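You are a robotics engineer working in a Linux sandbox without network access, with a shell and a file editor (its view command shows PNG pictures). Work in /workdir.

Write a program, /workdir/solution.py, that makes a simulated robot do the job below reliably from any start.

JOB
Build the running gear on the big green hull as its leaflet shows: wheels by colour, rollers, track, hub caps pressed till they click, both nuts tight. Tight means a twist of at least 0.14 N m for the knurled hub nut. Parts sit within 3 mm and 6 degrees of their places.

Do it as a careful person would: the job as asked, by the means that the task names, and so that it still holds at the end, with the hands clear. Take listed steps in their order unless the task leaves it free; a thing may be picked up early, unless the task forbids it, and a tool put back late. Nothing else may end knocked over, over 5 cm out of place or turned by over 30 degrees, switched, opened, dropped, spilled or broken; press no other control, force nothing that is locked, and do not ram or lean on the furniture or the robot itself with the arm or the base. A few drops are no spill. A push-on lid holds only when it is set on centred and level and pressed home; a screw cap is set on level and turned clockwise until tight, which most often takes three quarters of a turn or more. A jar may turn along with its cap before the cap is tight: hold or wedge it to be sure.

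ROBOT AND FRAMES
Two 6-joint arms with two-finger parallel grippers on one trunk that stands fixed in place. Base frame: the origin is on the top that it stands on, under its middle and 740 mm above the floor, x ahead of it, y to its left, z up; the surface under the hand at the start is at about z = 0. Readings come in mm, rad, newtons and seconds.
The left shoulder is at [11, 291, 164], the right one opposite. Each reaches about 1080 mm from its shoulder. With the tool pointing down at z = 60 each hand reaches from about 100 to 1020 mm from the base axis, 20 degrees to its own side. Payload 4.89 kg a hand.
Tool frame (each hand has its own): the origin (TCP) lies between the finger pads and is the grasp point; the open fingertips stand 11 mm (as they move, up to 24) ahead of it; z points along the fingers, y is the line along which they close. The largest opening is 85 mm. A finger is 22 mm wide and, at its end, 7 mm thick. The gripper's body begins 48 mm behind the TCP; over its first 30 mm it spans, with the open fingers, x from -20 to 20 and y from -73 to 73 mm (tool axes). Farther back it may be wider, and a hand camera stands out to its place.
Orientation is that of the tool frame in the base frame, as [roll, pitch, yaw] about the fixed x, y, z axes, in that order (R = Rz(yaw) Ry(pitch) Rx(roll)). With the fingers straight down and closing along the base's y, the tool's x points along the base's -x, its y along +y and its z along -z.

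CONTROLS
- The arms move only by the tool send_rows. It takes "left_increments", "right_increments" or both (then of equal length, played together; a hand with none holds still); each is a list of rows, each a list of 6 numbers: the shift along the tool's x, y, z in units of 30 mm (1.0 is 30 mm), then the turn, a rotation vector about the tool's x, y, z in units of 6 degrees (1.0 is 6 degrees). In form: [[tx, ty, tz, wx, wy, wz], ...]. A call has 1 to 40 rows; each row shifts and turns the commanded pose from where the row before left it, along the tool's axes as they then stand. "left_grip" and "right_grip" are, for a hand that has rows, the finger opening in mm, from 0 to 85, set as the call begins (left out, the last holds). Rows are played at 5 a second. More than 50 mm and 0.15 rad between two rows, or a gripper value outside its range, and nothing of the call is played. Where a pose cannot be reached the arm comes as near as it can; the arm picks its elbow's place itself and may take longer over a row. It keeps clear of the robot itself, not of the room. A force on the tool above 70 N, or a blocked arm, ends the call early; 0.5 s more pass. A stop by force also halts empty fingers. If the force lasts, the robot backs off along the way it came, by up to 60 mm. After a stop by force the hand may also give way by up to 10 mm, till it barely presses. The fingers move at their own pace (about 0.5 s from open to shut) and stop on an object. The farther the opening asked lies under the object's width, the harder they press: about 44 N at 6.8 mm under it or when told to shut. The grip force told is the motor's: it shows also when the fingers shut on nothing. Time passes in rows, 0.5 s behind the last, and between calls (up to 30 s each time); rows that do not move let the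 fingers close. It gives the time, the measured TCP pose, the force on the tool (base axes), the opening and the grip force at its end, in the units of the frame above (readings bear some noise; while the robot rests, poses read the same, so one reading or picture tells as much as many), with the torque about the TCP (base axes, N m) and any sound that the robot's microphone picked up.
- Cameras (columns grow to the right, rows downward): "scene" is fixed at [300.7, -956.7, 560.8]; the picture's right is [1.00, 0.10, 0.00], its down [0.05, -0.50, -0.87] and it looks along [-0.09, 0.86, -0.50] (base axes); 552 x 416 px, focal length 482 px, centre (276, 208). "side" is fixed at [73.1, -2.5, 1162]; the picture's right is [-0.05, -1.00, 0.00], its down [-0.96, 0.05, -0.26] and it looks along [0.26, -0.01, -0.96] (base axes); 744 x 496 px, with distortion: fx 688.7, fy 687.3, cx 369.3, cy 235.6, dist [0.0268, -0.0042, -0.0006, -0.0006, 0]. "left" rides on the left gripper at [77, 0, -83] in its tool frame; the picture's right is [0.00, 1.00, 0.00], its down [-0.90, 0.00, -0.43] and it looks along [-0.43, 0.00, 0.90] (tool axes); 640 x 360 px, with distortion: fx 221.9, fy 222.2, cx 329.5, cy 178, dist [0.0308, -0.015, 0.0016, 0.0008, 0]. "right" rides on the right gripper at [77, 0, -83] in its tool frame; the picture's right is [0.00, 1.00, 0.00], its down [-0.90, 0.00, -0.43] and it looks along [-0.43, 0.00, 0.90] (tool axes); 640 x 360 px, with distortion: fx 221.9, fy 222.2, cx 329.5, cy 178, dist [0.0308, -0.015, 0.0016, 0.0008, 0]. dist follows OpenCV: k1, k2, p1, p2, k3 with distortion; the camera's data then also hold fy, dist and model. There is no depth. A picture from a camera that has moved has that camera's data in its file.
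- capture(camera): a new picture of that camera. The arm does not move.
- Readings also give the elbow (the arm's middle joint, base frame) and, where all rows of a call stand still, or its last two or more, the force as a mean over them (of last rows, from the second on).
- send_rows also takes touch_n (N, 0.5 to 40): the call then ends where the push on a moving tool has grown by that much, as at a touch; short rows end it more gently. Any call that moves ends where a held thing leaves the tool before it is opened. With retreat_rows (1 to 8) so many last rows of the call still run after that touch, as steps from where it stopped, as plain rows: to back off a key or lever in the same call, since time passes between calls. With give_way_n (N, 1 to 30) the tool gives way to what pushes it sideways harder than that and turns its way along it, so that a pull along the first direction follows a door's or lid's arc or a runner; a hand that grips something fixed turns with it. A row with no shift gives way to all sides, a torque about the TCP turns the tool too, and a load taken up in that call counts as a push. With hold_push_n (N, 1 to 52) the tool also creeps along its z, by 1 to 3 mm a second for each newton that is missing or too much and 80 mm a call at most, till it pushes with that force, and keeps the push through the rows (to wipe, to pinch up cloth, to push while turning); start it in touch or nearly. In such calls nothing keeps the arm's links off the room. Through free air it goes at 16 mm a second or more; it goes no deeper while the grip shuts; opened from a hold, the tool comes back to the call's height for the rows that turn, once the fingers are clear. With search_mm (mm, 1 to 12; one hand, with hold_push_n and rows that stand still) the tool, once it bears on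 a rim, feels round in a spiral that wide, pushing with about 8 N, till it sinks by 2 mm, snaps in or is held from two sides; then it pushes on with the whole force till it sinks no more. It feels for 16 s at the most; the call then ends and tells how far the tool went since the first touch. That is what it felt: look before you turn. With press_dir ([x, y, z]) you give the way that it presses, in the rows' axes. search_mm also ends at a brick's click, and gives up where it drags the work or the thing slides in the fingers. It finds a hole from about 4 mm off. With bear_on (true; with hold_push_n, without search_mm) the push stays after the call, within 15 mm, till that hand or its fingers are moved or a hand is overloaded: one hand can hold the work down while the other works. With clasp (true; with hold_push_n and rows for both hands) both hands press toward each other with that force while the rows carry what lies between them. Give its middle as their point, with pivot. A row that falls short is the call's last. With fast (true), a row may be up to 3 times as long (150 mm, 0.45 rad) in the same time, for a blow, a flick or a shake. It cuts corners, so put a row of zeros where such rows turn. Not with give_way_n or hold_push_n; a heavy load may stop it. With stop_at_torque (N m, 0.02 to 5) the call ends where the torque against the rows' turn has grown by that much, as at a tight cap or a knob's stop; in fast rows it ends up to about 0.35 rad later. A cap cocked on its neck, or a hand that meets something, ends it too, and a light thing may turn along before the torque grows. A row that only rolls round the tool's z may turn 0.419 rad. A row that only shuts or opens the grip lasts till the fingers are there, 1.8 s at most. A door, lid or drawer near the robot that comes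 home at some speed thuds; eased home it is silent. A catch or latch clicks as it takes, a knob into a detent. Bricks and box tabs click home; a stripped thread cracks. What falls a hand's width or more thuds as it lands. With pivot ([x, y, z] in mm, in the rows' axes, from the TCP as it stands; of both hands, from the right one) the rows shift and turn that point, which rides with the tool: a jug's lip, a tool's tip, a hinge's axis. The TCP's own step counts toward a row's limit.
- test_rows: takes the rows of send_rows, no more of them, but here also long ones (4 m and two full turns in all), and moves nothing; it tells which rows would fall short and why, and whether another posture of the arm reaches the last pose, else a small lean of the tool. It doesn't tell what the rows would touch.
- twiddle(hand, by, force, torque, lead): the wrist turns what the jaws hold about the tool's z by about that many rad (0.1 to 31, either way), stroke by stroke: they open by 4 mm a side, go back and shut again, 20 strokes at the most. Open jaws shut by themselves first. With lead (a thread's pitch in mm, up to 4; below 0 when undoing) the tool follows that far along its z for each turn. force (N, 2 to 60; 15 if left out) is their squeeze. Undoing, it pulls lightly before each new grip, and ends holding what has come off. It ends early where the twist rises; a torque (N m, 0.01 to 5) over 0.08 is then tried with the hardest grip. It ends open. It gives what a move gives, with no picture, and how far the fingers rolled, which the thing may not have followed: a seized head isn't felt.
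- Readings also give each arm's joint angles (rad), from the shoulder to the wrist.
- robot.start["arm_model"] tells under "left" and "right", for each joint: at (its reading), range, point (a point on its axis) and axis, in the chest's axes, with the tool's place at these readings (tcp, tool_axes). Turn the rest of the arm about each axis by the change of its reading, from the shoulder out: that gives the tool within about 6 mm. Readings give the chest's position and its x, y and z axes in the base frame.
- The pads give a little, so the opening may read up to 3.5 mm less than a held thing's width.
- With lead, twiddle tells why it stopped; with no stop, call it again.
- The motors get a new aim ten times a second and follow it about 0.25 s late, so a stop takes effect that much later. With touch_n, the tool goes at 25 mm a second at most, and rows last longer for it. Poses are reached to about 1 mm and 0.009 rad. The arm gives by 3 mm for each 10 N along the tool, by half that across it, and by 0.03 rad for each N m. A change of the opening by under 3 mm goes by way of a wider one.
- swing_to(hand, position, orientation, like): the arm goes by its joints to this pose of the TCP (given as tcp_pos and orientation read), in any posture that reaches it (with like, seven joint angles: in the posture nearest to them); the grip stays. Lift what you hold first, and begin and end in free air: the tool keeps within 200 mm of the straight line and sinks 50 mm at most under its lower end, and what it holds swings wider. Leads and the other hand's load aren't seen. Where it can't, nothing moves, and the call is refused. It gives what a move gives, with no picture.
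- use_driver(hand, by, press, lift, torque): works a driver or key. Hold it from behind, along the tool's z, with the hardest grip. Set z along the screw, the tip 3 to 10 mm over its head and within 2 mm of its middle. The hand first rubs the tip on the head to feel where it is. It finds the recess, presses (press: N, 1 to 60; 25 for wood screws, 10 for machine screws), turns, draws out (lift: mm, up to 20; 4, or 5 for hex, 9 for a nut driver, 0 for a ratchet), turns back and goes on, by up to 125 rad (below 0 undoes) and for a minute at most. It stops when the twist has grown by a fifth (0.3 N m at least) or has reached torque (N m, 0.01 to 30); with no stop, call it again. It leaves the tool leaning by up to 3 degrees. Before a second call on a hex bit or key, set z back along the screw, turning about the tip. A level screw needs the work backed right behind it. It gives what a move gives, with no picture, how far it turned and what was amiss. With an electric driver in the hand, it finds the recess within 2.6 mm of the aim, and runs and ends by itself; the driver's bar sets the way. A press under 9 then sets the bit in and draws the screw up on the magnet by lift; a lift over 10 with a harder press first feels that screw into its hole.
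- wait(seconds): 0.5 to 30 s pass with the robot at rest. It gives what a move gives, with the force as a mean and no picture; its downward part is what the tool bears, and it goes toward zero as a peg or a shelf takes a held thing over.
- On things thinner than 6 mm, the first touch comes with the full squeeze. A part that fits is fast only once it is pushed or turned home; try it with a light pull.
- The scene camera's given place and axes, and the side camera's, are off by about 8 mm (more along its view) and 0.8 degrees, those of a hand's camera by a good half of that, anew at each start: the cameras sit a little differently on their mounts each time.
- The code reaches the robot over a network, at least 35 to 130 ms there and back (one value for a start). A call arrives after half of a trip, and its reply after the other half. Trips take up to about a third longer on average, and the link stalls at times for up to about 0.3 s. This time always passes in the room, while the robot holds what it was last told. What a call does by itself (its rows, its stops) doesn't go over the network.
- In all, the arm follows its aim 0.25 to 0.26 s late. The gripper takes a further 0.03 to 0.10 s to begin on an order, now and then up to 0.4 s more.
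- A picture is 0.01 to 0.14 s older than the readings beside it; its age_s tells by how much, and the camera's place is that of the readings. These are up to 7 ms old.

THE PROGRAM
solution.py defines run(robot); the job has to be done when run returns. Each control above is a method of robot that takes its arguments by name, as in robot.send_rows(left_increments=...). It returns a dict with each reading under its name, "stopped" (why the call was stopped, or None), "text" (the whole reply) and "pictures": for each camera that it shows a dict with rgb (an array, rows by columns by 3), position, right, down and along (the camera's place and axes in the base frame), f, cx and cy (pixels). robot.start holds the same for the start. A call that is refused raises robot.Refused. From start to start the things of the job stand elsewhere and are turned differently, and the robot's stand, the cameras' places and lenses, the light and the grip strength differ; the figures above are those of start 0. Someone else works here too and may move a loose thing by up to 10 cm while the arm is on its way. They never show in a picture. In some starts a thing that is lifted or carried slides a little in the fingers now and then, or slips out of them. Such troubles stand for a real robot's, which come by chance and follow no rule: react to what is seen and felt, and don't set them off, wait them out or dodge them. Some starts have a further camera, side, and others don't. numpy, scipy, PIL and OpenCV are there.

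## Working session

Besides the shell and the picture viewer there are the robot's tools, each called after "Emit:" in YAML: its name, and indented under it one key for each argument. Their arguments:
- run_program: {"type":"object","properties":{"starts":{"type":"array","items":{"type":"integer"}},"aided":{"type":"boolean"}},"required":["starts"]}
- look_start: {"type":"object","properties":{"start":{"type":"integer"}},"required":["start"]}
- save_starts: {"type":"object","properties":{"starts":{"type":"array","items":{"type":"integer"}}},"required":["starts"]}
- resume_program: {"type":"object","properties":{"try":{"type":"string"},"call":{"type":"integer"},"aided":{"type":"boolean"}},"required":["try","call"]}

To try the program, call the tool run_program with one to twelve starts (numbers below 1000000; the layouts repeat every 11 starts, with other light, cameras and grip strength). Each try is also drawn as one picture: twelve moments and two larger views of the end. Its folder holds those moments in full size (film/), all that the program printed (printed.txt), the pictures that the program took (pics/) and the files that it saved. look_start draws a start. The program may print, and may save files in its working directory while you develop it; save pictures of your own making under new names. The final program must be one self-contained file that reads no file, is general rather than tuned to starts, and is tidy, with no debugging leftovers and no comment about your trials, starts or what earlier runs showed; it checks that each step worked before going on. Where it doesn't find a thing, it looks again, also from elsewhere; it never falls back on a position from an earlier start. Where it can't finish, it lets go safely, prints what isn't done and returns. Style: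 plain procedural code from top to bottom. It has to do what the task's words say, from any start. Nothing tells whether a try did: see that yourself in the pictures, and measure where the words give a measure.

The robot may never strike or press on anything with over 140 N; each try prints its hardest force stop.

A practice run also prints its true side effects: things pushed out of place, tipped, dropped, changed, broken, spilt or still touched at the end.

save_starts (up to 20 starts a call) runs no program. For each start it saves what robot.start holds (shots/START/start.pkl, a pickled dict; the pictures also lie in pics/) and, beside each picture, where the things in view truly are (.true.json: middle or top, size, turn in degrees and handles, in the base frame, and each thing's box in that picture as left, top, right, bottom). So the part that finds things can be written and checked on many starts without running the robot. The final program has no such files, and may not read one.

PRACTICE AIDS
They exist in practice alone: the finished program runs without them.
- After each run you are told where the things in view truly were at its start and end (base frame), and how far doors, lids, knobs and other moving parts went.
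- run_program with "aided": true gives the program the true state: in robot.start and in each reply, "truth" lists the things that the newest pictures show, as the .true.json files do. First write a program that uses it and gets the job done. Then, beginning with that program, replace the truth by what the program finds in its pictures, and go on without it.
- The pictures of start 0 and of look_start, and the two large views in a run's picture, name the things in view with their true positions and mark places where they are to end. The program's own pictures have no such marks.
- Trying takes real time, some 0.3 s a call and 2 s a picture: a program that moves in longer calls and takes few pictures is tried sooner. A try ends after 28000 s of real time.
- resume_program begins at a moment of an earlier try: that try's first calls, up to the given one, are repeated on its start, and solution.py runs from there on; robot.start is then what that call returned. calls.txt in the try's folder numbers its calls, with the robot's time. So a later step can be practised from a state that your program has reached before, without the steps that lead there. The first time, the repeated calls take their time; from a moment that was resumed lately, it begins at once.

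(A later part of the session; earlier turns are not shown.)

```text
centre 10.1 [468. -71. 330.] err [ 0.4  0.2 -1.2] [0.6 0.5 0.5] F [-0.2, 0.3, 0.3] M [0.0, -0.06, 0.02] gap 85.2 0.1 None {}
[  0.49 386.   -65.     0.  ]
cal 14.0 [416.  -5. 270.] err [-0.1 -0.4 -0.3] [-1.8 -0.9 -1.6] F [0.4, 0.6, 0.2] M [0.0, 0.0, -0.01] gap 85.2 0.1 None {}
cal 16.4 [426. -65. 280.] err [1.2 0.2 0.1] [-4.4 -3.6 -2. ] F [0.2, -0.6, 0.3] M [0.01, 0.03, 0.01] gap 85.2 0.1 None {}
cal 19.0 [426. -65. 270.] err [1.4 0.1 0.4] [ 0.3 -2.  -1.6] F [0.3, -1.5, -0.4] M [0.02, 0.01, 0.01] gap 85.2 0.2 None {}
cal 21.4 [456. -65. 330.] err [0.5 1.6 0.7] [-4.2 -3.7 -0.4] F [-0.6, -0.5, 0.3] M [0.03, 0.01, 0.02] gap 85.2 0.0 None {}
cal 23.9 [426. -65. 270.] err [ 0.6  0.5 -0.2] [-3.3 -5.   3.6] F [0.4, 0.0, -0.9] M [-0.03, 0.01, 0.01] gap 85.2 0.1 None {}
cal 26.5 [426. -65. 280.] err [ 0.5  0.2 -0.1] [-1.6 -0.5 -3.5] F [-0.5, 0.8, 0.5] M [-0.01, -0.01, 0.04] gap 85.2 0.2 None {}
cal 28.9 [ 416. -125.  270.] err [ 1.3  0.5 -1.1] [ 1.8 -1.1 -3.4] F [0.2, -0.1, 0.6] M [0.03, 0.01, -0.03] gap 85.2 0.1 None {}
hull 32.4 [ 446. -200.  215.] err [ 1.2 -0.4  0. ] [-3.5 -3.5 -1. ] F [-0.3, -0.7, 0.4] M [0.01, 0.0, 0.04] gap 85.2 0.0 None {}
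hull 34.4 [446. -65. 215.] err [0.2 0.7 0.2] [-3.5 -3.5 -1. ] F [0.8, -0.1, 0.5] M [-0.03, 0.02, 0.0] gap 85.2 0.0 None {}
hull 36.4 [446.  70. 215.] err [ 0.2  0.9 -1.1] [-3.5 -3.5 -1. ] F [-0.6, 0.4, -1.4] M [0.01, 0.01, 0.01] gap 85.2 0.0 None {}
env 38.7 [416. 185. 330.] err [-0.6  2.4 -2.3] [-3.4  3.1 -4.8] F [1.1, 0.1, 0.7] M [0.02, 0.0, -0.01] gap 85.2 0.1 None {}
env 40.9 [416. 255. 300.] err [ 1.8  2.4 -1.9] [-3.5  1.5 -5. ] F [0.3, -0.5, 0.7] M [0.0, 0.04, -0.01] gap 85.2 0.1 None {}
env 42.9 [286. 235. 300.] err [ 1.2  2.1 -1.5] [-3.5  1.5 -5. ] F [1.1, 0.3, 0.2] M [-0.01, -0.01, -0.01] gap 85.2 0.1 None {}
env 45.7 [326. -65. 300.] err [-1.1  0.5 -2.2] [-3.4  1.9 -4.4] F [-0.6, -0.5, 1.2] M [0.0, 0.03, 0.04] gap 85.2 0.1 None {}
env 48.8 [ 446. -365.  300.] err [-1.1 -0.1  0.4] [-3.5  1.5 -5. ] F [0.0, 0.0, 1.1] M [0.02, 0.01, -0.01] gap 85.2 0.0 None {}
env 50.6 [ 486. -345.  300.] err [ 0.7  1.7 -0.1] [0.6 3.5 3.7] F [0.3, -0.8, 0.5] M [-0.04, 0.03, 0.0] gap 85.2 0.1 None {}
leaf 53.2 [556. -85. 330.] err [-1.4  1.9  0. ] [-3.4  5.1 -2.8] F [0.3, 0.3, 0.0] M [-0.01, -0.01, -0.02] gap 85.2 0.0 None {}

start 3: the program ran to its end; ended at 55 s after 41 calls; force stops 0; side effects: none; picture: runs/005_start3/film.png
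truly, at the start (base frame, mm): road wheel middle [484.0, 120.0, 10.0], turned 138.0 degrees; road wheel middle [284.0, -18.0, 10.0], turned 129.0 degrees; road wheel middle [380.0, 125.0, 10.0], turned -103.0 degrees; road wheel middle [428.0, 48.0, 10.0], turned -12.0 degrees; road wheel middle [264.0, 84.0, 10.0], turned -108.0 degrees; road wheel middle [186.0, 133.0, 10.0], turned -162.0 degrees; idler wheel middle [562.0, 77.0, 10.0], turned -130.0 degrees; toothed drive wheel middle [488.0, 202.0, 10.0], turned -131.0 degrees; return roller middle [437.0, -462.0, 10.0], turned -74.0 degrees; return roller middle [385.0, -467.0, 10.0], turned -72.0 degrees; return roller middle [501.0, -597.0, 10.0], turned 71.0 degrees; moulded track middle [175.0, -201.0, 9.0], turned 84.0 degrees; hub cap middle [279.0, -450.0, 6.0], turned 27.0 degrees; hub cap middle [222.0, -431.0, 6.0], turned -14.0 degrees; hub cap middle [370.0, -548.0, 6.0], turned -149.0 degrees; hub cap middle [254.0, -314.0, 6.0], turned 72.0 degrees
truly, at the end (base frame, mm): road wheel middle [484.0, 120.0, 10.0], turned 138.0 degrees; road wheel middle [284.0, -18.0, 10.0], turned 129.0 degrees; road wheel middle [380.0, 125.0, 10.0], turned -103.0 degrees; road wheel middle [428.0, 48.0, 10.0], turned -12.0 degrees; road wheel middle [264.0, 84.0, 10.0], turned -108.0 degrees; road wheel middle [186.0, 133.0, 10.0], turned -162.0 degrees; idler wheel middle [562.0, 77.0, 10.0], turned -130.0 degrees; toothed drive wheel middle [488.0, 202.0, 10.0], turned -131.0 degrees; return roller middle [437.0, -462.0, 10.0], turned -74.0 degrees; return roller middle [385.0, -467.0, 10.0], turned -72.0 degrees; return roller middle [501.0, -597.0, 10.0], turned 71.0 degrees; moulded track middle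 [175.0, -201.0, 9.0], turned 84.0 degrees; hub cap middle [279.0, -450.0, 6.0], turned 27.0 degrees; hub cap middle [222.0, -431.0, 6.0], turned -14.0 degrees; hub cap middle [370.0, -548.0, 6.0], turned -149.0 degrees; hub cap middle [254.0, -314.0, 6.0], turned 72.0 degrees
4  2.2 -0. ] F [0.6, -0.5, -0.7] M [0.0, -0.03, 0.02] gap 85.0 0.1 None {'head pan, tilt': [-0.222, 1.11]}
cal 20.1 [ 423. -215.  270.] err [0.6 0.2 0.5] [ 1.3 -0.  -1.6] F [-0.3, 0.2, -0.6] M [-0.03, -0.01, -0.01] gap 85.0 0.0 None {'head pan, tilt': [-0.222, 1.11]}
cal 22.6 [ 453. -215.  330.] err [0.  0.5 0.3] [ 5.1 -0.7 -1.2] F [0.0, -0.2, 0.0] M [0.01, 0.02, 0.01] gap 85.0 0.1 None {'head pan, tilt': [-0.222, 1.11]}
cal 25.0 [ 423. -215.  270.] err [ 0.4 -0.1 -0.1] [-3.3 -5.  -0.4] F [0.0, -0.2, 0.2] M [-0.01, 0.0, -0.01] gap 85.0 0.1 None {'head pan, tilt': [-0.222, 1.11]}
cal 27.6 [ 423. -215.  280.] err [0.9 0.  0. ] [-0.4 -2.1  1.4] F [-0.3, -0.5, 1.0] M [0.0, 0.03, -0.01] gap 85.0 0.1 None {'head pan, tilt': [-0.222, 1.11]}
cal 30.1 [ 413. -275.  270.] err [ 0.7 -0.6 -0.6] [-0.9 -3.5 -5.4] F [0.2, 0.6, -0.1] M [-0.03, 0.02, -0.03] gap 85.0 0.1 None {'head pan, tilt': [-0.222, 1.11]}
hull 33.5 [ 443. -350.  215.] err [ 0.1 -0.3  0.8] [-1.6 -3.5  0.7] F [-0.8, -0.5, 0.6] M [0.01, 0.02, 0.0] gap 85.0 0.0 None {'head pan, tilt': [-0.222, 1.11]}
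hull 35.6 [ 443. -215.  215.] err [ 0.8 -0.6 -0.3] [-1.6 -3.5  0.7] F [-0.2, -0.1, 0.2] M [0.02, 0.02, -0.03] gap 85.0 0.0 None {'head pan, tilt': [-0.222, 1.11]}
hull 37.6 [443. -80. 215.] err [-0.4  0.7  0.1] [-1.6 -3.5  0.7] F [1.1, 0.4, 0.0] M [0.0, 0.03, -0.01] gap 85.0 0.1 None {'head pan, tilt': [-0.222, 1.11]}
env 39.9 [413.  35. 330.] err [-0.4  0.9 -1.3] [-1.5  0.1 -4.1] F [0.5, -0.2, 0.2] M [0.01, -0.02, 0.01] gap 85.0 0.0 None {'head pan, tilt': [-0.222, 1.11]}
env 42.1 [413. 105. 300.] err [ 0.4  0.6 -0.9] [-3.5 -0.5 -1. ] F [-0.8, 0.4, 0.8] M [0.02, 0.05, 0.01] gap 85.0 0.1 None {'head pan, tilt': [-0.222, 1.11]}
env 44.1 [283.  85. 300.] err [ 0.4  0.4 -0.7] [-3.5 -0.5 -1. ] F [0.2, -0.4, -0.5] M [0.0, 0.0, 0.02] gap 85.0 0.0 None {'head pan, tilt': [-0.222, 1.11]}
env 47.0 [ 323. -215.  300.] err [-1.1  1.5 -0.1] [-3.4 -2.1  1.6] F [0.4, -0.6, 0.5] M [0.0, -0.03, -0.01] gap 85.0 0.1 None {'head pan, tilt': [-0.222, 1.11]}
env 50.0 [ 443. -515.  300.] err [-0.5  0.8  0.6] [-1.6  1.5  0.9] F [0.1, 0.2, -0.6] M [-0.01, -0.02, -0.01] gap 85.0 0.2 None {'head pan, tilt': [-0.222, 1.11]}
env 51.9 [ 483. -495.  300.] err [-0.9 -0.1  1.2] [-5.5 -0.5 -0.4] F [-0.6, 0.3, 0.5] M [-0.02, -0.02, 0.0] gap 85.0 0.1 None {'head pan, tilt': [-0.222, 1.11]}
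leaf 54.5 [ 553. -235.  330.] err [0.2 0.5 0.3] [-3.4 -1.9  2.4] F [0.3, 0.0, -0.3] M [0.0, -0.02, 0.0] gap 85.0 0.0 None {'head pan, tilt': [-0.222, 1.11]}

start 4: the program ran to its end; ended at 58 s after 41 calls; force stops 0; side effects: none; picture: runs/005_start4/film.png
truly, at the start (base frame, mm): road wheel middle [334.0, 166.0, 10.0], turned -85.0 degrees; road wheel middle [242.0, 67.0, 10.0], turned -119.0 degrees; road wheel middle [472.0, 131.0, 10.0], turned 86.0 degrees; road wheel middle [431.0, 56.0, 10.0], turned 9.0 degrees; road wheel middle [334.0, 47.0, 10.0], turned 140.0 degrees; road wheel middle [171.0, 117.0, 10.0], turned -90.0 degrees; idler wheel middle [636.0, 89.0, 10.0], turned -11.0 degrees; toothed drive wheel middle [575.0, 177.0, 10.0], turned 29.0 degrees; return roller middle [516.0, -379.0, 10.0], turned -88.0 degrees; return roller middle [390.0, -538.0, 10.0], turned -84.0 degrees; return roller middle [385.0, -491.0, 10.0], turned 8.0 degrees; moulded track middle [262.0, -200.0, 9.0], turned -98.0 degrees; hub cap middle [310.0, -501.0, 6.0], turned -112.0 degrees; hub cap middle [165.0, -390.0, 6.0], turned 151.0 degrees; hub cap middle [120.0, -534.0, 6.0], turned 63.0 degrees; hub cap middle [277.0, -458.0, 6.0], turned -124.0 degrees
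truly, at the end (base frame, mm): road wheel middle [334.0, 166.0, 10.0], turned -85.0 degrees; road wheel middle [242.0, 67.0, 10.0], turned -119.0 degrees; road wheel middle [472.0, 131.0, 10.0], turned 86.0 degrees; road wheel middle [431.0, 56.0, 10.0], turned 9.0 degrees; road wheel middle [334.0, 47.0, 10.0], turned 140.0 degrees; road wheel middle [171.0, 117.0, 10.0], turned -90.0 degrees; idler wheel middle [636.0, 89.0, 10.0], turned -11.0 degrees; toothed drive wheel middle [575.0, 177.0, 10.0], turned 29.0 degrees; return roller middle [516.0, -379.0, 10.0], turned -88.0 degrees; return roller middle [390.0, -538.0, 10.0], turned -84.0 degrees; return roller middle [385.0, -491.0, 10.0], turned 8.0 degrees; moulded track middle [262.0, -200.0, 9.0], turned -98.0 degrees; hub cap middle [310.0, -501.0, 6.0], turned -112.0 degrees; hub cap middle [165.0, -390.0, 6.0], turned 151.0 degrees; hub cap middle [120.0, -534.0, 6.0], turned 63.0 degrees; hub cap middle [277.0, -458.0, 6.0], turned -124.0 degrees
.5 [ 440. -320.  400.] err [-0.4 -1.3  0.2] [ 0.6 -1.5 -1.7] F [-0.1, 0.9, -1.5] M [-0.01, 0.01, -0.01] gap 85.1 0.0 None {}
[   0.55  383.   -215.     -1.  ]
centre 12.1 [ 468. -215.  330.] err [-0.6 -0.8 -0.3] [ 0.6 -1.5 -1.7] F [-0.1, 0.1, 0.9] M [0.0, -0.01, 0.05] gap 85.1 0.0 None {}
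[   0.51  386.   -212.     -1.  ]
cal 16.1 [ 416. -152.  270.] err [ 0.7 -0.2 -0.7] [-1.8 -0.9  1.4] F [-0.7, -0.3, -0.2] M [0.02, 0.01, 0.01] gap 85.1 0.2 None {}
cal 18.7 [ 426. -212.  280.] err [-0.1 -0.9 -1.4] [-2.   3.3 -0.3] F [0.0, 0.0, 0.7] M [0.02, -0.02, -0.02] gap 85.1 0.1 None {}
cal 21.4 [ 426. -212.  270.] err [ 1.5 -0.3  0.1] [ 3.3 -0.  -1.6] F [0.2, 0.1, 0.2] M [-0.01, 0.0, 0.03] gap 85.1 0.0 None {}
cal 24.0 [ 456. -212.  330.] err [ 0.9  0.7 -0.8] [ 3.3  1.3 -0.1] F [-0.4, 0.4, -0.1] M [0.01, -0.03, -0.01] gap 85.1 0.1 None {}
cal 26.6 [ 426. -212.  270.] err [ 1.2 -0.3 -0.8] [-1.3 -2.  -1.6] F [-0.1, 0.0, 0.7] M [-0.01, 0.02, 0.04] gap 85.1 0.1 None {}
cal 29.4 [ 426. -212.  280.] err [ 0.1  0.1 -0.8] [ 0.7 -3.7 -5.6] F [0.3, -0.5, -0.6] M [0.01, -0.01, 0.03] gap 85.1 0.0 None {}
cal 31.9 [ 416. -272.  270.] err [ 0.1  0.3 -1.3] [-1.9 -3.2 -1.4] F [0.8, -1.0, 0.5] M [0.05, 0.0, 0.0] gap 85.1 0.1 None {}
hull 35.5 [ 446. -347.  215.] err [-0.3  0.1 -0.8] [0.6 3.5 0.3] F [-0.4, 0.0, 0.0] M [0.0, -0.02, -0.01] gap 85.1 0.0 None {}
hull 37.7 [ 446. -212.  215.] err [-1.8  0.1 -0.7] [-3.5 -1.5  0.2] F [-0.1, -0.2, 0.7] M [0.03, 0.02, 0.04] gap 85.1 0.1 None {}
hull 39.8 [446. -77. 215.] err [-3.1 -0.5 -1.1] [-3.5 -1.5  0.2] F [-0.4, 0.5, -0.5] M [0.0, 0.0, -0.01] gap 85.1 0.0 None {}
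env 42.2 [416.  38. 330.] err [-1.1 -2.2 -0.6] [ 0.6  5.1 -5.4] F [-0.8, -0.7, 0.4] M [-0.03, -0.02, 0.0] gap 85.1 0.0 None {}
env 44.6 [416. 108. 300.] err [ 0.7 -0.4 -1.6] [-5.5 -3.5 -2.6] F [-1.2, -0.3, 0.5] M [-0.01, 0.01, 0.0] gap 85.1 0.1 None {}
env 46.7 [286.  88. 300.] err [ 0.5  0.  -2.3] [-5.5 -3.5 -2.6] F [0.0, -1.0, -0.4] M [0.0, 0.03, 0.0] gap 85.1 0.1 None {}
env 49.7 [ 326. -212.  300.] err [ 1.   1.7 -0.8] [-3.4 -0.1 -3.4] F [-0.5, 0.5, -0.4] M [0.02, 0.03, 0.0] gap 85.1 0.1 None {}
env 52.9 [ 446. -512.  300.] err [-0.7 -1.   1. ] [-3.5  3.5 -1. ] F [0.0, 0.3, -0.1] M [0.04, -0.03, 0.02] gap 85.1 0.1 None {}
env 54.9 [ 486. -492.  300.] err [-0.6 -0.9  2. ] [-1.6 -1.5 -3.9] F [-0.7, 0.6, -0.6] M [0.01, 0.02, 0.0] gap 85.1 0.2 None {}
leaf 57.6 [ 556. -232.  330.] err [ 0.4 -0.6  0.1] [-1.5  0.1  3. ] F [-0.1, 0.0, 0.1] M [0.01, -0.02, 0.0] gap 85.1 0.0 None {}

start 5: the program ran to its end; ended at 54 s after 41 calls; force stops 0; side effects: none; picture: runs/005_start5/film.png
truly, at the start (base frame, mm): road wheel middle [317.0, 239.0, 10.0], turned 42.0 degrees; road wheel middle [194.0, 151.0, 10.0], turned -58.0 degrees; road wheel middle [455.0, 290.0, 10.0], turned -102.0 degrees; road wheel middle [500.0, 142.0, 10.0], turned 178.0 degrees; road wheel middle [447.0, 204.0, 10.0], turned -104.0 degrees; road wheel middle [272.0, 159.0, 10.0], turned 66.0 degrees; idler wheel middle [648.0, 159.0, 10.0], turned 34.0 degrees; toothed drive wheel middle [545.0, 269.0, 10.0], turned 180.0 degrees; return roller middle [454.0, -383.0, 10.0], turned -157.0 degrees; return roller middle [503.0, -316.0, 10.0], turned -57.0 degrees; return roller middle [466.0, -434.0, 10.0], turned 31.0 degrees; moulded track middle [207.0, -87.0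, 9.0], turned -110.0 degrees; hub cap middle [270.0, -343.0, 6.0], turned -155.0 degrees; hub cap middle [407.0, -444.0, 6.0], turned -128.0 degrees; hub cap middle [188.0, -376.0, 6.0], turned 62.0 degrees; hub cap middle [311.0, -352.0, 6.0], turned 60.0 degrees
truly, at the end (base frame, mm): road wheel middle [317.0, 239.0, 10.0], turned 42.0 degrees; road wheel middle [194.0, 151.0, 10.0], turned -58.0 degrees; road wheel middle [455.0, 290.0, 10.0], turned -102.0 degrees; road wheel middle [500.0, 142.0, 10.0], turned 178.0 degrees; road wheel middle [447.0, 204.0, 10.0], turned -104.0 degrees; road wheel middle [272.0, 159.0, 10.0], turned 66.0 degrees; idler wheel middle [648.0, 159.0, 10.0], turned 34.0 degrees; toothed drive wheel middle [545.0, 269.0, 10.0], turned 180.0 degrees; return roller middle [454.0, -383.0, 10.0], turned -157.0 degrees; return roller middle [503.0, -316.0, 10.0], turned -57.0 degrees; return roller middle [466.0, -434.0, 10.0], turned 31.0 degrees; moulded track middle [207.0, -87.0, 9.0], turned -110.0 degrees; hub cap middle [270.0, -343.0, 6.0], turned -155.0 degrees; hub cap middle [407.0, -444.0, 6.0], turned -128.0 degrees; hub cap middle [188.0, -376.0, 6.0], turned 62.0 degrees; hub cap middle [311.0, -352.0, 6.0], turned 60.0 degrees
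[ 440. -320.  400.] err [-0.5  0.   1.2] [-1.6  3.5  0.9] F [0.1, -0.7, 0.7] M [-0.01, 0.01, 0.01] gap 85.2 0.1 None {}
[   0.61  380.   -113.     -1.  ]
centre 10.5 [ 465. -113.  330.] err [ 3.4 -1.1  0.7] [-1.6  3.5  0.9] F [-0.1, -0.4, 0.5] M [-0.03, -0.05, 0.01] gap 85.2 0.1 None {}
[   0.52  380.   -113.      0.  ]
cal 14.3 [410. -53. 270.] err [-1.   0.   0.1] [ 0.2 -0.6 -1.6] F [-0.2, -0.5, 0.3] M [0.03, 0.03, -0.01] gap 85.2 0.1 None {}
cal 16.8 [ 420. -113.  280.] err [-0.1  1.2 -0.2] [-1.7 -3.1  0.3] F [0.0, -0.4, 0.5] M [0.0, 0.03, -0.02] gap 85.2 0.1 None {}
cal 19.4 [ 420. -113.  270.] err [ 1.  -0.2  0.1] [ 0.3 -3.  -1.6] F [-1.0, 0.3, 0.6] M [0.02, 0.02, -0.01] gap 85.2 0.2 None {}
cal 21.9 [ 450. -113.  330.] err [ 0.  -0.6  1.1] [-3.3 -3.7 -0.9] F [-0.2, -0.6, -0.2] M [0.02, 0.0, -0.01] gap 85.2 0.1 None {}
cal 24.4 [ 420. -113.  270.] err [2.2 0.  1.1] [-1.3 -4.  -1.6] F [0.3, 0.2, -0.2] M [-0.01, 0.0, -0.01] gap 85.2 0.0 None {}
cal 27.1 [ 420. -113.  280.] err [ 0.  -0.3  0.2] [-3.8 -0.8 -3.9] F [0.1, 0.1, 0.4] M [0.0, 0.01, 0.01] gap 85.2 0.1 None {}
cal 29.6 [ 410. -173.  270.] err [-0.4  0.2 -0.3] [-2.3 -1.  -1.4] F [-0.4, -0.6, 0.5] M [0.0, -0.02, 0.02] gap 85.2 0.0 None {}
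hull 33.1 [ 440. -248.  215.] err [-0.4 -1.2 -0.6] [-0.6 -1.5  1.7] F [-0.6, -0.4, 0.2] M [0.0, -0.01, 0.01] gap 85.2 0.1 None {}
hull 35.1 [ 440. -113.  215.] err [ 2.5 -0.9  0.5] [-0.6 -1.5  1.7] F [0.0, -0.9, -0.5] M [-0.04, -0.01, -0.03] gap 85.2 0.1 None {}
hull 37.2 [440.  22. 215.] err [ 1.3  0.3 -1.5] [-0.6 -1.5  1.7] F [-0.2, 0.4, 0.1] M [-0.04, -0.01, 0.04] gap 85.2 0.0 None {}
env 39.5 [410. 137. 330.] err [-1.4  0.3 -2.2] [ 0.4  2.1 -3.5] F [0.4, 0.2, 0.2] M [0.04, 0.01, -0.01] gap 85.2 0.1 None {}
env 41.8 [410. 207. 300.] err [-1.  -0.1 -2. ] [-3.5  0.5 -1. ] F [-0.3, 0.5, 0.6] M [0.02, -0.01, -0.02] gap 85.2 0.1 None {}
env 43.9 [280. 187. 300.] err [-2.2 -0.9 -1.9] [-3.5  0.5 -1. ] F [0.9, -0.6, -0.4] M [0.03, -0.02, 0.0] gap 85.2 0.0 None {}
env 46.8 [ 320. -113.  300.] err [0.4 1.1 0.6] [-6.2 -0.1  0.7] F [0.3, -0.2, -0.1] M [-0.02, 0.02, 0.0] gap 85.2 0.1 None {}
env 49.8 [ 440. -413.  300.] err [ 0.7  1.  -0.6] [-0.6  1.5 -1.5] F [0.4, -0.2, 0.7] M [0.0, -0.02, 0.01] gap 85.2 0.0 None {}
env 51.7 [ 480. -393.  300.] err [-1.2 -0.6  0.9] [-1.6  1.5 -3.9] F [0.3, -0.5, -0.1] M [0.03, -0.01, 0.05] gap 85.2 0.1 None {}
leaf 54.4 [ 550. -133.  330.] err [ 2.5  0.9 -2.1] [-0.4 -1.9 -1.7] F [0.0, -0.3, -0.8] M [0.03, 0.01, 0.01] gap 85.2 0.1 None {}

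start 6: the program ran to its end; ended at 55 s after 41 calls; force stops 0; side effects: none; picture: runs/005_start6/film.png
truly, at the start (base frame, mm): road wheel middle [333.0, 226.0, 10.0], turned -97.0 degrees; road wheel middle [110.0, 72.0, 10.0], turned -10.0 degrees; road wheel middle [341.0, 329.0, 10.0], turned -83.0 degrees; road wheel middle [456.0, 179.0, 10.0], turned -7.0 degrees; road wheel middle [290.0, 159.0, 10.0], turned -81.0 degrees; road wheel middle [221.0, 218.0, 10.0], turned -112.0 degrees; idler wheel middle [594.0, 165.0, 10.0], turned -93.0 degrees; toothed drive wheel middle [451.0, 278.0, 10.0], turned 96.0 degrees; return roller middle [496.0, -319.0, 10.0], turned 0.0 degrees; return roller middle [442.0, -369.0, 10.0], turned -86.0 degrees; return roller middle [453.0, -478.0, 10.0], turned -36.0 degrees; moulded track middle [273.0, -90.0, 9.0], turned -90.0 degrees; hub cap middle [170.0, -256.0, 6.0], turned -2.0 degrees; hub cap middle [264.0, -332.0, 6.0], turned -174.0 degrees; hub cap middle [248.0, -397.0, 6.0], turned -172.0 degrees; hub cap middle [226.0, -313.0, 6.0], turned 41.0 degrees
truly, at the end (base frame, mm): road wheel middle [333.0, 226.0, 10.0], turned -97.0 degrees; road wheel middle [110.0, 72.0, 10.0], turned -10.0 degrees; road wheel middle [341.0, 329.0, 10.0], turned -83.0 degrees; road wheel middle [456.0, 179.0, 10.0], turned -7.0 degrees; road wheel middle [290.0, 159.0, 10.0], turned -81.0 degrees; road wheel middle [221.0, 218.0, 10.0], turned -112.0 degrees; idler wheel middle [594.0, 165.0, 10.0], turned -93.0 degrees; toothed drive wheel middle [451.0, 278.0, 10.0], turned 96.0 degrees; return roller middle [496.0, -319.0, 10.0], turned 0.0 degrees; return roller middle [442.0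, -369.0, 10.0], turned -86.0 degrees; return roller middle [453.0, -478.0, 10.0], turned -36.0 degrees; moulded track middle [273.0, -90.0, 9.0], turned -90.0 degrees; hub cap middle [170.0, -256.0, 6.0], turned -2.0 degrees; hub cap middle [264.0, -332.0, 6.0], turned -174.0 degrees; hub cap middle [248.0, -397.0, 6.0], turned -172.0 degrees; hub cap middle [226.0, -313.0, 6.0], turned 41.0 degrees
over 5.1 [ 440. -320.  400.] err [ 0.8 -0.4  1.1] [ 3.5 -0.5 -0.2] F [0.7, -0.2, 0.0] M [-0.03, 0.04, 0.01] gap 85.1 0.1 None {}
[  0.63 386.   -95.    -1.  ]
centre 10.4 [471. -95. 330.] err [ 1.4 -0.7 -0.4] [ 3.5 -0.5 -0.2] F [-0.1, 0.6, -0.6] M [-0.01, 0.01, -0.01] gap 85.1 0.1 None {}
[   0.55  383.   -110.      0.  ]
cal 14.3 [413. -50. 270.] err [ 0.2 -0.6  0.2] [3.8 1.4 1.4] F [0.1, -0.9, 0.0] M [0.02, -0.01, 0.0] gap 85.1 0.0 None {}
cal 16.8 [ 423. -110.  280.] err [0.  0.6 0.3] [-3.7  0.8  0.6] F [-0.2, -0.4, 0.7] M [-0.01, 0.01, 0.01] gap 85.1 0.1 None {}
cal 19.5 [ 423. -110.  270.] err [0.2 0.5 0.3] [-0.7 -5.   3.6] F [0.2, 0.0, 0.3] M [0.0, -0.01, 0.03] gap 85.1 0.1 None {}
cal 22.0 [ 453. -110.  330.] err [ 0.2 -0.3 -0.5] [-0.4 -3.7  1.4] F [-0.3, -0.2, -0.6] M [0.04, -0.04, 0.01] gap 85.1 0.2 None {}
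cal 24.6 [ 423. -110.  270.] err [0.1 0.8 0.4] [ 3.7 -4.   3.6] F [-0.2, -0.5, -0.1] M [0.0, 0.01, 0.01] gap 85.1 0.0 None {}
cal 27.4 [ 423. -110.  280.] err [-0.2  0.1  0.4] [ 1.8 -5.4 -1.6] F [-0.5, 0.0, 0.3] M [-0.01, 0.0, -0.01] gap 85.1 0.1 None {}
cal 29.9 [ 413. -170.  270.] err [-0.7  0.  -0.8] [0.4 1.5 1.6] F [0.0, 0.0, -0.4] M [-0.02, -0.01, 0.0] gap 85.1 0.1 None {}
hull 33.4 [ 443. -245.  215.] err [-0.3 -0.5 -0.3] [0.4 0.5 2.5] F [0.3, -0.1, 0.2] M [0.03, -0.03, 0.01] gap 85.1 0.1 None {}
hull 35.5 [ 443. -110.  215.] err [-0.9 -1.9 -0.3] [0.4 0.5 2.5] F [-0.8, 0.6, 0.2] M [-0.02, -0.01, 0.0] gap 85.1 0.1 None {}
hull 37.6 [443.  25. 215.] err [-1.5  0.2 -0.6] [0.4 0.5 2.5] F [0.1, -0.5, -0.3] M [-0.02, 0.01, 0.01] gap 85.1 0.1 None {}
env 40.1 [413. 140. 330.] err [-1.5  1.3 -2.6] [-1.5  0.1 -2.1] F [0.6, -0.4, 0.1] M [0.03, 0.0, 0.0] gap 85.1 0.0 None {}
env 42.4 [413. 210. 300.] err [-1.2 -0.5 -1.2] [-0.4  1.5 -1.5] F [-0.5, 0.9, -0.8] M [0.0, 0.04, 0.01] gap 85.1 0.0 None {}
env 44.5 [283. 190. 300.] err [-0.3 -1.2 -0.1] [-0.4  1.5 -1.5] F [0.1, -0.6, -0.1] M [0.0, 0.0, -0.02] gap 85.1 0.0 None {}
env 47.4 [ 323. -110.  300.] err [-0.8  0.3  0.7] [1.5 1.9 0. ] F [-0.1, -0.7, -0.6] M [-0.02, -0.02, 0.0] gap 85.1 0.1 None {}
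env 50.5 [ 443. -410.  300.] err [-0.6  0.4  1.2] [-3.5  2.5 -1. ] F [-0.2, 0.3, -1.1] M [0.01, 0.03, -0.01] gap 85.1 0.1 None {}
env 52.5 [ 483. -390.  300.] err [-1.7 -0.4  1.5] [-3.5 -1.5 -2.2] F [0.1, 0.3, 0.3] M [0.0, 0.02, -0.03] gap 85.1 0.1 None {}
leaf 55.2 [ 553. -130.  330.] err [-2.3  0.4  0.1] [-4.3  0.1  4. ] F [-0.6, -0.2, 0.1] M [0.0, -0.01, 0.03] gap 85.1 0.0 None {}

start 7: the program ran to its end; ended at 54 s after 41 calls; force stops 0; side effects: none; picture: runs/005_start7/film.png
truly, at the start (base frame, mm): road wheel middle [356.0, 316.0, 10.0], turned -175.0 degrees; road wheel middle [216.0, 155.0, 10.0], turned -74.0 degrees; road wheel middle [405.0, 230.0, 10.0], turned -87.0 degrees; road wheel middle [514.0, 49.0, 10.0], turned -175.0 degrees; road wheel middle [325.0, 178.0, 10.0], turned 105.0 degrees; road wheel middle [127.0, 210.0, 10.0], turned -127.0 degrees; idler wheel middle [490.0, 163.0, 10.0], turned -66.0 degrees; toothed drive wheel middle [589.0, 198.0, 10.0], turned -69.0 degrees; return roller middle [392.0, -356.0, 10.0], turned 33.0 degrees; return roller middle [378.0, -442.0, 10.0], turned -131.0 degrees; return roller middle [481.0, -424.0, 10.0], turned -62.0 degrees; moulded track middle [280.0, -114.0, 9.0], turned -92.0 degrees; hub cap middle [206.0, -292.0, 6.0], turned -64.0 degrees; hub cap middle [250.0, -437.0, 6.0], turned -126.0 degrees; hub cap middle [177.0, -434.0, 6.0], turned -167.0 degrees; hub cap middle [261.0, -369.0, 6.0], turned 63.0 degrees
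truly, at the end (base frame, mm): road wheel middle [356.0, 316.0, 10.0], turned -175.0 degrees; road wheel middle [216.0, 155.0, 10.0], turned -74.0 degrees; road wheel middle [405.0, 230.0, 10.0], turned -87.0 degrees; road wheel middle [514.0, 49.0, 10.0], turned -175.0 degrees; road wheel middle [325.0, 178.0, 10.0], turned 105.0 degrees; road wheel middle [127.0, 210.0, 10.0], turned -127.0 degrees; idler wheel middle [490.0, 163.0, 10.0], turned -66.0 degrees; toothed drive wheel middle [589.0, 198.0, 10.0], turned -69.0 degrees; return roller middle [392.0, -356.0, 10.0], turned 33.0 degrees; return roller middle [378.0, -442.0, 10.0], turned -131.0 degrees; return roller middle [481.0, -424.0, 10.0], turned -62.0 degrees; moulded track middle [280.0, -114.0, 9.0], turned -92.0 degrees; hub cap middle [206.0, -292.0, 6.0], turned -64.0 degrees; hub cap middle [250.0, -437.0, 6.0], turned -126.0 degrees; hub cap middle [177.0, -434.0, 6.0], turned -167.0 degrees; hub cap middle [261.0, -369.0, 6.0], turned 63.0 degrees
over 4.5 [ 440. -320.  400.] err [-0.4 -0.3  0.2] [ 1.6 -3.5 -0.9] F [-1.0, 0.5, 0.4] M [-0.03, -0.02, 0.01] gap 85.3 0.1 None {}
[   0.61  383.   -101.     -1.  ]
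centre 9.9 [ 468. -101.  330.] err [-2.3  0.3 -0.1] [ 1.6 -3.5 -0.9] F [-0.7, -0.6, 0.0] M [0.0, 0.0, 0.02] gap 85.3 0.1 None {}
[   0.54  383.   -113.      0.  ]
cal 13.7 [413. -53. 270.] err [ 0.8 -0.1  2. ] [-0.4  1.5  0.4] F [0.2, -0.7, -0.6] M [-0.02, 0.0, 0.0] gap 85.3 0.1 None {}
cal 16.2 [ 423. -113.  280.] err [ 0.1 -0.8  0.4] [ 0.4 -2.1 -1.4] F [0.2, 0.1, 0.4] M [0.02, 0.01, 0.0] gap 85.3 0.2 None {}
cal 18.9 [ 423. -113.  270.] err [ 1.6 -0.4  0.7] [ 1.3 -5.  -1.6] F [0.0, -0.4, 0.2] M [0.01, -0.01, 0.03] gap 85.3 0.1 None {}
cal 21.3 [ 453. -113.  330.] err [ 2.3  0.7 -1. ] [ 3.3  1.3 -2.1] F [-0.5, 0.2, 0.3] M [-0.01, -0.01, 0.01] gap 85.3 0.1 None {}
cal 23.8 [ 423. -113.  270.] err [2.  0.8 1. ] [ 3.7 -4.   0.6] F [-0.3, -0.1, 0.3] M [0.01, 0.0, -0.04] gap 85.3 0.0 None {}
cal 26.5 [ 423. -113.  280.] err [0.6 0.2 1.2] [ 1.3 -0.9 -5.2] F [0.9, -0.5, 0.2] M [0.0, 0.02, 0.01] gap 85.3 0.1 None {}
cal 28.9 [ 413. -173.  270.] err [1.  1.8 2. ] [ 2.5 -2.3 -3.4] F [-0.2, -0.4, -0.4] M [-0.02, 0.01, 0.0] gap 85.3 0.0 None {}
hull 32.4 [ 443. -248.  215.] err [-0.1  1.3  1.2] [-2.6 -0.5 -3.1] F [0.4, 0.4, 0.1] M [0.0, 0.0, -0.02] gap 85.3 0.1 None {}
hull 34.4 [ 443. -113.  215.] err [ 2.6 -0.4 -0.3] [-2.6 -0.5 -3.1] F [0.9, 0.4, -0.4] M [-0.01, 0.04, -0.02] gap 85.3 0.0 None {}
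hull 36.5 [443.  22. 215.] err [ 0.4  1.3 -0.8] [-2.6  1.5 -3.1] F [0.3, 0.3, -0.2] M [-0.07, -0.02, -0.02] gap 85.3 0.1 None {}
env 38.8 [413. 137. 330.] err [ 3.  -0.2  0.9] [-1.5  4.1 -1.1] F [0.2, 0.4, -0.6] M [-0.02, -0.02, -0.02] gap 85.3 0.1 None {}
env 41.0 [413. 207. 300.] err [ 1.5  1.2 -0.5] [-3.5  1.5 -1. ] F [-0.1, -0.1, 0.7] M [0.03, 0.0, -0.02] gap 85.3 0.0 None {}
env 43.1 [283. 187. 300.] err [ 0.2  2.8 -1.9] [-3.5  1.5 -1. ] F [0.1, 0.1, 0.7] M [0.0, 0.01, 0.0] gap 85.3 0.0 None {}
env 45.9 [ 323. -113.  300.] err [-0.9  3.4  0.9] [-1.5 -4.1 -1.1] F [-0.3, 0.0, -1.3] M [-0.02, 0.01, -0.03] gap 85.3 0.0 None {}
env 49.0 [ 443. -413.  300.] err [-1.  -0.8 -1.8] [-1.6 -1.5 -3.3] F [0.0, 0.4, -0.2] M [-0.02, 0.02, 0.0] gap 85.3 0.1 None {}
env 50.9 [ 483. -393.  300.] err [-0.6  0.5  1.3] [-0.6 -1.5 -0.7] F [-0.7, 0.1, 0.0] M [-0.01, 0.0, 0.0] gap 85.3 0.0 None {}
leaf 53.5 [ 553. -133.  330.] err [-1.4  0.3  0.4] [-5.3  2.1 -5.5] F [-0.2, 0.3, -0.1] M [-0.02, -0.01, 0.0] gap 85.3 0.1 None {}

start 8: the program ran to its end; ended at 53 s after 41 calls; force stops 0; side effects: none; picture: runs/005_start8/film.png
truly, at the start (base frame, mm): road wheel middle [343.0, -170.0, 10.0], turned -99.0 degrees; road wheel middle [190.0, -289.0, 10.0], turned -76.0 degrees; road wheel middle [417.0, -146.0, 10.0], turned -115.0 degrees; road wheel middle [434.0, -225.0, 10.0], turned -102.0 degrees; road wheel middle [300.0, -233.0, 10.0], turned -87.0 degrees; road wheel middle [225.0, -163.0, 10.0], turned 20.0 degrees; idler wheel middle [561.0, -201.0, 10.0], turned -78.0 degrees; toothed drive wheel middle [485.0, -73.0, 10.0], turned 65.0 degrees; return roller middle [467.0, -809.0, 10.0], turned -56.0 degrees; return roller middle [284.0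, -774.0, 10.0], turned 167.0 degrees; return roller middle [491.0, -874.0, 10.0], turned 27.0 degrees; moulded track middle [273.0, -477.0, 9.0], turned -91.0 degrees; hub cap middle [125.0, -779.0, 6.0], turned 50.0 degrees; hub cap middle [194.0, -847.0, 6.0], turned 156.0 degrees; hub cap middle [265.0, -857.0, 6.0], turned -122.0 degrees; hub cap middle [283.0, -736.0, 6.0], turned 140.0 degrees
truly, at the end (base frame, mm): road wheel middle [343.0, -170.0, 10.0], turned -99.0 degrees; road wheel middle [190.0, -289.0, 10.0], turned -76.0 degrees; road wheel middle [417.0, -146.0, 10.0], turned -115.0 degrees; road wheel middle [434.0, -225.0, 10.0], turned -102.0 degrees; road wheel middle [300.0, -233.0, 10.0], turned -87.0 degrees; road wheel middle [225.0, -163.0, 10.0], turned 20.0 degrees; idler wheel middle [561.0, -201.0, 10.0], turned -78.0 degrees; toothed drive wheel middle [485.0, -73.0, 10.0], turned 65.0 degrees; return roller middle [467.0, -809.0, 10.0], turned -56.0 degrees; return roller middle [284.0, -774.0, 10.0], turned 167.0 degrees; return roller middle [491.0, -874.0, 10.0], turned 27.0 degrees; moulded track middle [273.0, -477.0, 9.0], turned -91.0 degrees; hub cap middle [125.0, -779.0, 6.0], turned 50.0 degrees; hub cap middle [194.0, -847.0, 6.0], turned 156.0 degrees; hub cap middle [265.0, -857.0, 6.0], turned -122.0 degrees; hub cap middle [283.0, -736.0, 6.0], turned 140.0 degrees
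0.] err [-0.7  0.2  1.3] [-1.6  0.5  0.9] F [-0.1, 0.6, -0.1] M [-0.01, 0.01, 0.01] gap 85.2 0.1 None {}
[   0.59  386.   -524.      1.  ]
centre 9.5 [ 471. -524.  330.] err [0.1 2.1 1.3] [-1.6  0.5 -1.3] F [0.9, -0.2, 0.2] M [-0.02, -0.02, -0.01] gap 85.2 0.1 None {}
[   0.54  386.   -518.      0.  ]
cal 13.3 [ 416. -458.  270.] err [ 0.4 -0.8  0.8] [ 2.1 -0.1  1.4] F [-0.1, -0.4, -1.1] M [0.02, -0.02, 0.02] gap 85.2 0.0 None {}
cal 15.8 [ 426. -518.  280.] err [ 1.  -1.3  0.9] [-4.9 -0.8  1.6] F [0.8, -0.2, -0.2] M [0.0, -0.02, 0.0] gap 85.2 0.1 None {}
cal 18.4 [ 426. -518.  270.] err [ 0.7 -0.8  0.5] [ 1.3 -3.  -1.6] F [-1.0, -0.1, 0.8] M [0.01, -0.01, 0.02] gap 85.2 0.1 None {}
cal 20.9 [ 456. -518.  330.] err [ 0.9 -0.7  1.6] [-3.3  3.3  2.1] F [0.6, 0.3, -0.3] M [0.02, 0.0, 0.01] gap 85.2 0.0 None {}
cal 23.4 [ 426. -518.  270.] err [0.9 0.3 0.1] [-2.3 -3.   1.6] F [0.7, 0.5, -0.1] M [-0.02, -0.02, 0.04] gap 85.2 0.0 None {}
cal 26.0 [ 426. -518.  280.] err [ 0.3 -0.5  1. ] [-3.7 -4.4 -6.2] F [-0.1, 0.2, 0.2] M [0.0, 0.03, -0.05] gap 85.2 0.0 None {}
cal 28.5 [ 416. -578.  270.] err [-0.5 -0.5  1.5] [ 1.5 -2.1 -1.4] F [0.4, -0.9, -0.3] M [0.03, -0.06, 0.01] gap 85.2 0.0 None {}
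hull 31.9 [ 446. -653.  215.] err [-1.5  0.1 -0.1] [-6.5 -3.5 -4.5] F [-0.5, 0.5, -0.4] M [0.0, 0.01, 0.0] gap 85.2 0.0 None {}
hull 34.0 [ 446. -518.  215.] err [-1.7  0.2 -0.1] [-6.5 -3.5 -4.5] F [-0.3, 1.5, -0.1] M [0.01, 0.01, -0.03] gap 85.2 0.1 None {}
hull 36.1 [ 446. -383.  215.] err [-1.   1.8  1. ] [-6.5 -3.5 -4.5] F [0.9, 0.5, -0.9] M [-0.01, -0.02, -0.02] gap 85.2 0.1 None {}
env 38.3 [ 416. -268.  330.] err [-0.3 -1.4  0.5] [ 0.4 -1.9  0.7] F [0.2, 0.2, -0.3] M [-0.01, 0.02, -0.01] gap 85.2 0.0 None {}
env 40.6 [ 416. -198.  300.] err [ 0.7 -0.6 -0.2] [-3.5 -5.5  0.2] F [-0.6, -0.5, -0.3] M [0.02, -0.01, -0.03] gap 85.2 0.1 None {}
env 42.7 [ 286. -218.  300.] err [-2.1  1.  -1.6] [-3.5 -5.5  0.2] F [-0.4, -0.7, 0.5] M [0.02, 0.03, 0.05] gap 85.2 0.1 None {}
env 45.5 [ 326. -518.  300.] err [-0.6  0.5  0.3] [-3.4 -5.1 -0.4] F [-0.3, -0.4, 0.2] M [0.03, -0.03, 0.02] gap 85.2 0.0 None {}
env 48.6 [ 446. -818.  300.] err [0.1 0.3 1.1] [-3.5  0.5 -5. ] F [0.3, 0.0, -0.7] M [0.01, -0.04, 0.02] gap 85.2 0.0 None {}
env 50.5 [ 486. -798.  300.] err [0.6 0.1 2.6] [-5.5 -0.5 -4.6] F [-0.2, -0.5, 0.8] M [-0.04, 0.0, -0.01] gap 85.2 0.0 None {}
leaf 53.1 [ 556. -538.  330.] err [-0.9  1.8  1.4] [-5.3  4.1  1.7] F [0.3, -0.3, 0.3] M [-0.01, -0.03, 0.04] gap 85.2 0.1 None {}

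start 9: the program ran to its end; ended at 59 s after 41 calls; force stops 0; side effects: none; picture: runs/005_start9/film.png
truly, at the start (base frame, mm): road wheel middle [336.0, -140.0, 10.0], turned 16.0 degrees; road wheel middle [268.0, -224.0, 10.0], turned -109.0 degrees; road wheel middle [470.0, -93.0, 10.0], turned 40.0 degrees; road wheel middle [504.0, -232.0, 10.0], turned -105.0 degrees; road wheel middle [353.0, -252.0, 10.0], turned -1.0 degrees; road wheel middle [128.0, -181.0, 10.0], turned 34.0 degrees; idler wheel middle [678.0, -252.0, 10.0], turned -51.0 degrees; toothed drive wheel middle [573.0, -177.0, 10.0], turned -75.0 degrees; return roller middle [295.0, -741.0, 10.0], turned 135.0 degrees; return roller middle [395.0, -790.0, 10.0], turned -100.0 degrees; return roller middle [448.0, -864.0, 10.0], turned 138.0 degrees; moulded track middle [231.0, -496.0, 9.0], turned -94.0 degrees; hub cap middle [148.0, -715.0, 6.0], turned 65.0 degrees; hub cap middle [238.0, -813.0, 6.0], turned -54.0 degrees; hub cap middle [104.0, -843.0, 6.0], turned 95.0 degrees; hub cap middle [314.0, -624.0, 6.0], turned 41.0 degrees
truly, at the end (base frame, mm): road wheel middle [336.0, -140.0, 10.0], turned 16.0 degrees; road wheel middle [268.0, -224.0, 10.0], turned -109.0 degrees; road wheel middle [470.0, -93.0, 10.0], turned 40.0 degrees; road wheel middle [504.0, -232.0, 10.0], turned -105.0 degrees; road wheel middle [353.0, -252.0, 10.0], turned -1.0 degrees; road wheel middle [128.0, -181.0, 10.0], turned 34.0 degrees; idler wheel middle [678.0, -252.0, 10.0], turned -51.0 degrees; toothed drive wheel middle [573.0, -177.0, 10.0], turned -75.0 degrees; return roller middle [295.0, -741.0, 10.0], turned 135.0 degrees; return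 roller middle [395.0, -790.0, 10.0], turned -100.0 degrees; return roller middle [448.0, -864.0, 10.0], turned 138.0 degrees; moulded track middle [231.0, -496.0, 9.0], turned -94.0 degrees; hub cap middle [148.0, -715.0, 6.0], turned 65.0 degrees; hub cap middle [238.0, -813.0, 6.0], turned -54.0 degrees; hub cap middle [104.0, -843.0, 6.0], turned 95.0 degrees; hub cap middle [314.0, -624.0, 6.0], turned 41.0 degrees
  400.] err [-0.8 -0.3  0.4] [-1.6 -1.5 -1.3] F [-0.4, 0.7, 0.3] M [0.01, -0.02, 0.0] gap 85.3 0.0 None {}
[   0.61  380.   -515.      1.  ]
centre 13.1 [ 465. -515.  330.] err [-0.2 -1.2 -0.8] [-1.6 -1.5 -1.3] F [-0.5, 0.2, -1.0] M [0.02, 0.02, 0.01] gap 85.3 0.0 None {}
[   0.55  380.   -515.      0.  ]
cal 17.0 [ 410. -455.  270.] err [-0.4 -1.  -0.5] [ 0.4 -1.5  0.4] F [0.2, -0.8, 0.2] M [0.01, 0.0, -0.02] gap 85.3 0.0 None {}
cal 19.6 [ 420. -515.  280.] err [-0.2 -1.1  0.2] [-3.7  0.8 -1.4] F [-0.3, 0.5, 0.0] M [-0.03, -0.01, -0.02] gap 85.3 0.0 None {}
cal 22.4 [ 420. -515.  270.] err [0.6 0.1 0. ] [-1.7  0.  -1.6] F [0.0, 0.3, -0.1] M [0.01, 0.0, 0.01] gap 85.3 0.0 None {}
cal 25.1 [ 450. -515.  330.] err [-1.  -0.9 -1.1] [0.5 3.3 0.8] F [0.1, -0.1, -0.3] M [0.02, -0.01, -0.02] gap 85.3 0.1 None {}
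cal 27.7 [ 420. -515.  270.] err [-1.  -0.8 -0.1] [-0.3  0.  -3.6] F [-0.4, -0.1, -0.2] M [0.01, -0.02, 0.0] gap 85.3 0.2 None {}
cal 30.5 [ 420. -515.  280.] err [ 0.3 -1.1  0.4] [-2.6 -2.4 -2.9] F [0.5, 0.7, 0.1] M [0.0, 0.02, 0.02] gap 85.3 0.1 None {}
cal 33.1 [ 410. -575.  270.] err [ 0.3 -0.9  0.4] [ 1.8 -1.1  0.6] F [-0.5, -0.6, 0.6] M [0.01, -0.03, 0.0] gap 85.3 0.0 None {}
hull 36.7 [ 440. -650.  215.] err [ 0.  -1.1  0.2] [-3.5 -0.5 -1. ] F [0.3, -0.4, 0.3] M [-0.02, -0.02, 0.0] gap 85.3 0.0 None {}
hull 38.9 [ 440. -515.  215.] err [ 0.  -0.4 -0.8] [-3.5 -0.5  0.2] F [-0.2, -0.1, 0.6] M [-0.01, -0.02, 0.03] gap 85.3 0.0 None {}
hull 41.1 [ 440. -380.  215.] err [ 1.3 -0.8 -0.9] [-3.5 -0.5  0.2] F [-0.2, 0.6, 0.6] M [0.0, 0.0, -0.02] gap 85.3 0.1 None {}
env 43.5 [ 410. -265.  330.] err [-1.6  1.1  1.7] [-0.6 -1.9  1.4] F [0.3, 0.3, 0.5] M [-0.01, -0.03, -0.01] gap 85.3 0.0 None {}
env 45.9 [ 410. -195.  300.] err [-1.1  1.3  0.6] [-5.5 -1.5 -0.6] F [0.3, 0.6, 0.0] M [-0.04, 0.0, -0.03] gap 85.3 0.1 None {}
env 48.1 [ 280. -215.  300.] err [-1.7  0.5 -0.5] [-5.5 -1.5 -0.6] F [0.2, 0.2, 0.2] M [-0.03, 0.01, 0.0] gap 85.3 0.1 None {}
env 51.1 [ 320. -515.  300.] err [ 0.9 -0.9 -0.3] [-1.5 -3.1 -1.1] F [0.6, -0.7, 0.0] M [0.01, 0.01, 0.02] gap 85.3 0.0 None {}
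env 54.3 [ 440. -815.  300.] err [-1.3  0.3 -0.9] [-1.6  0.5 -1.3] F [0.1, 0.2, -0.4] M [-0.01, -0.04, -0.01] gap 85.3 0.0 None {}
env 56.3 [ 480. -795.  300.] err [-1.2  0.   1.1] [-3.5 -0.5 -4.2] F [-0.5, -0.7, -0.3] M [-0.01, -0.05, 0.02] gap 85.3 0.1 None {}
leaf 59.1 [ 550. -535.  330.] err [ 0.2  0.8 -0.3] [-1.5  0.1  3. ] F [-0.2, 0.7, -0.2] M [0.0, -0.02, -0.03] gap 85.3 0.1 None {}

start 10: the program ran to its end; ended at 53 s after 41 calls; force stops 0; side effects: none; picture: runs/005_start10/film.png
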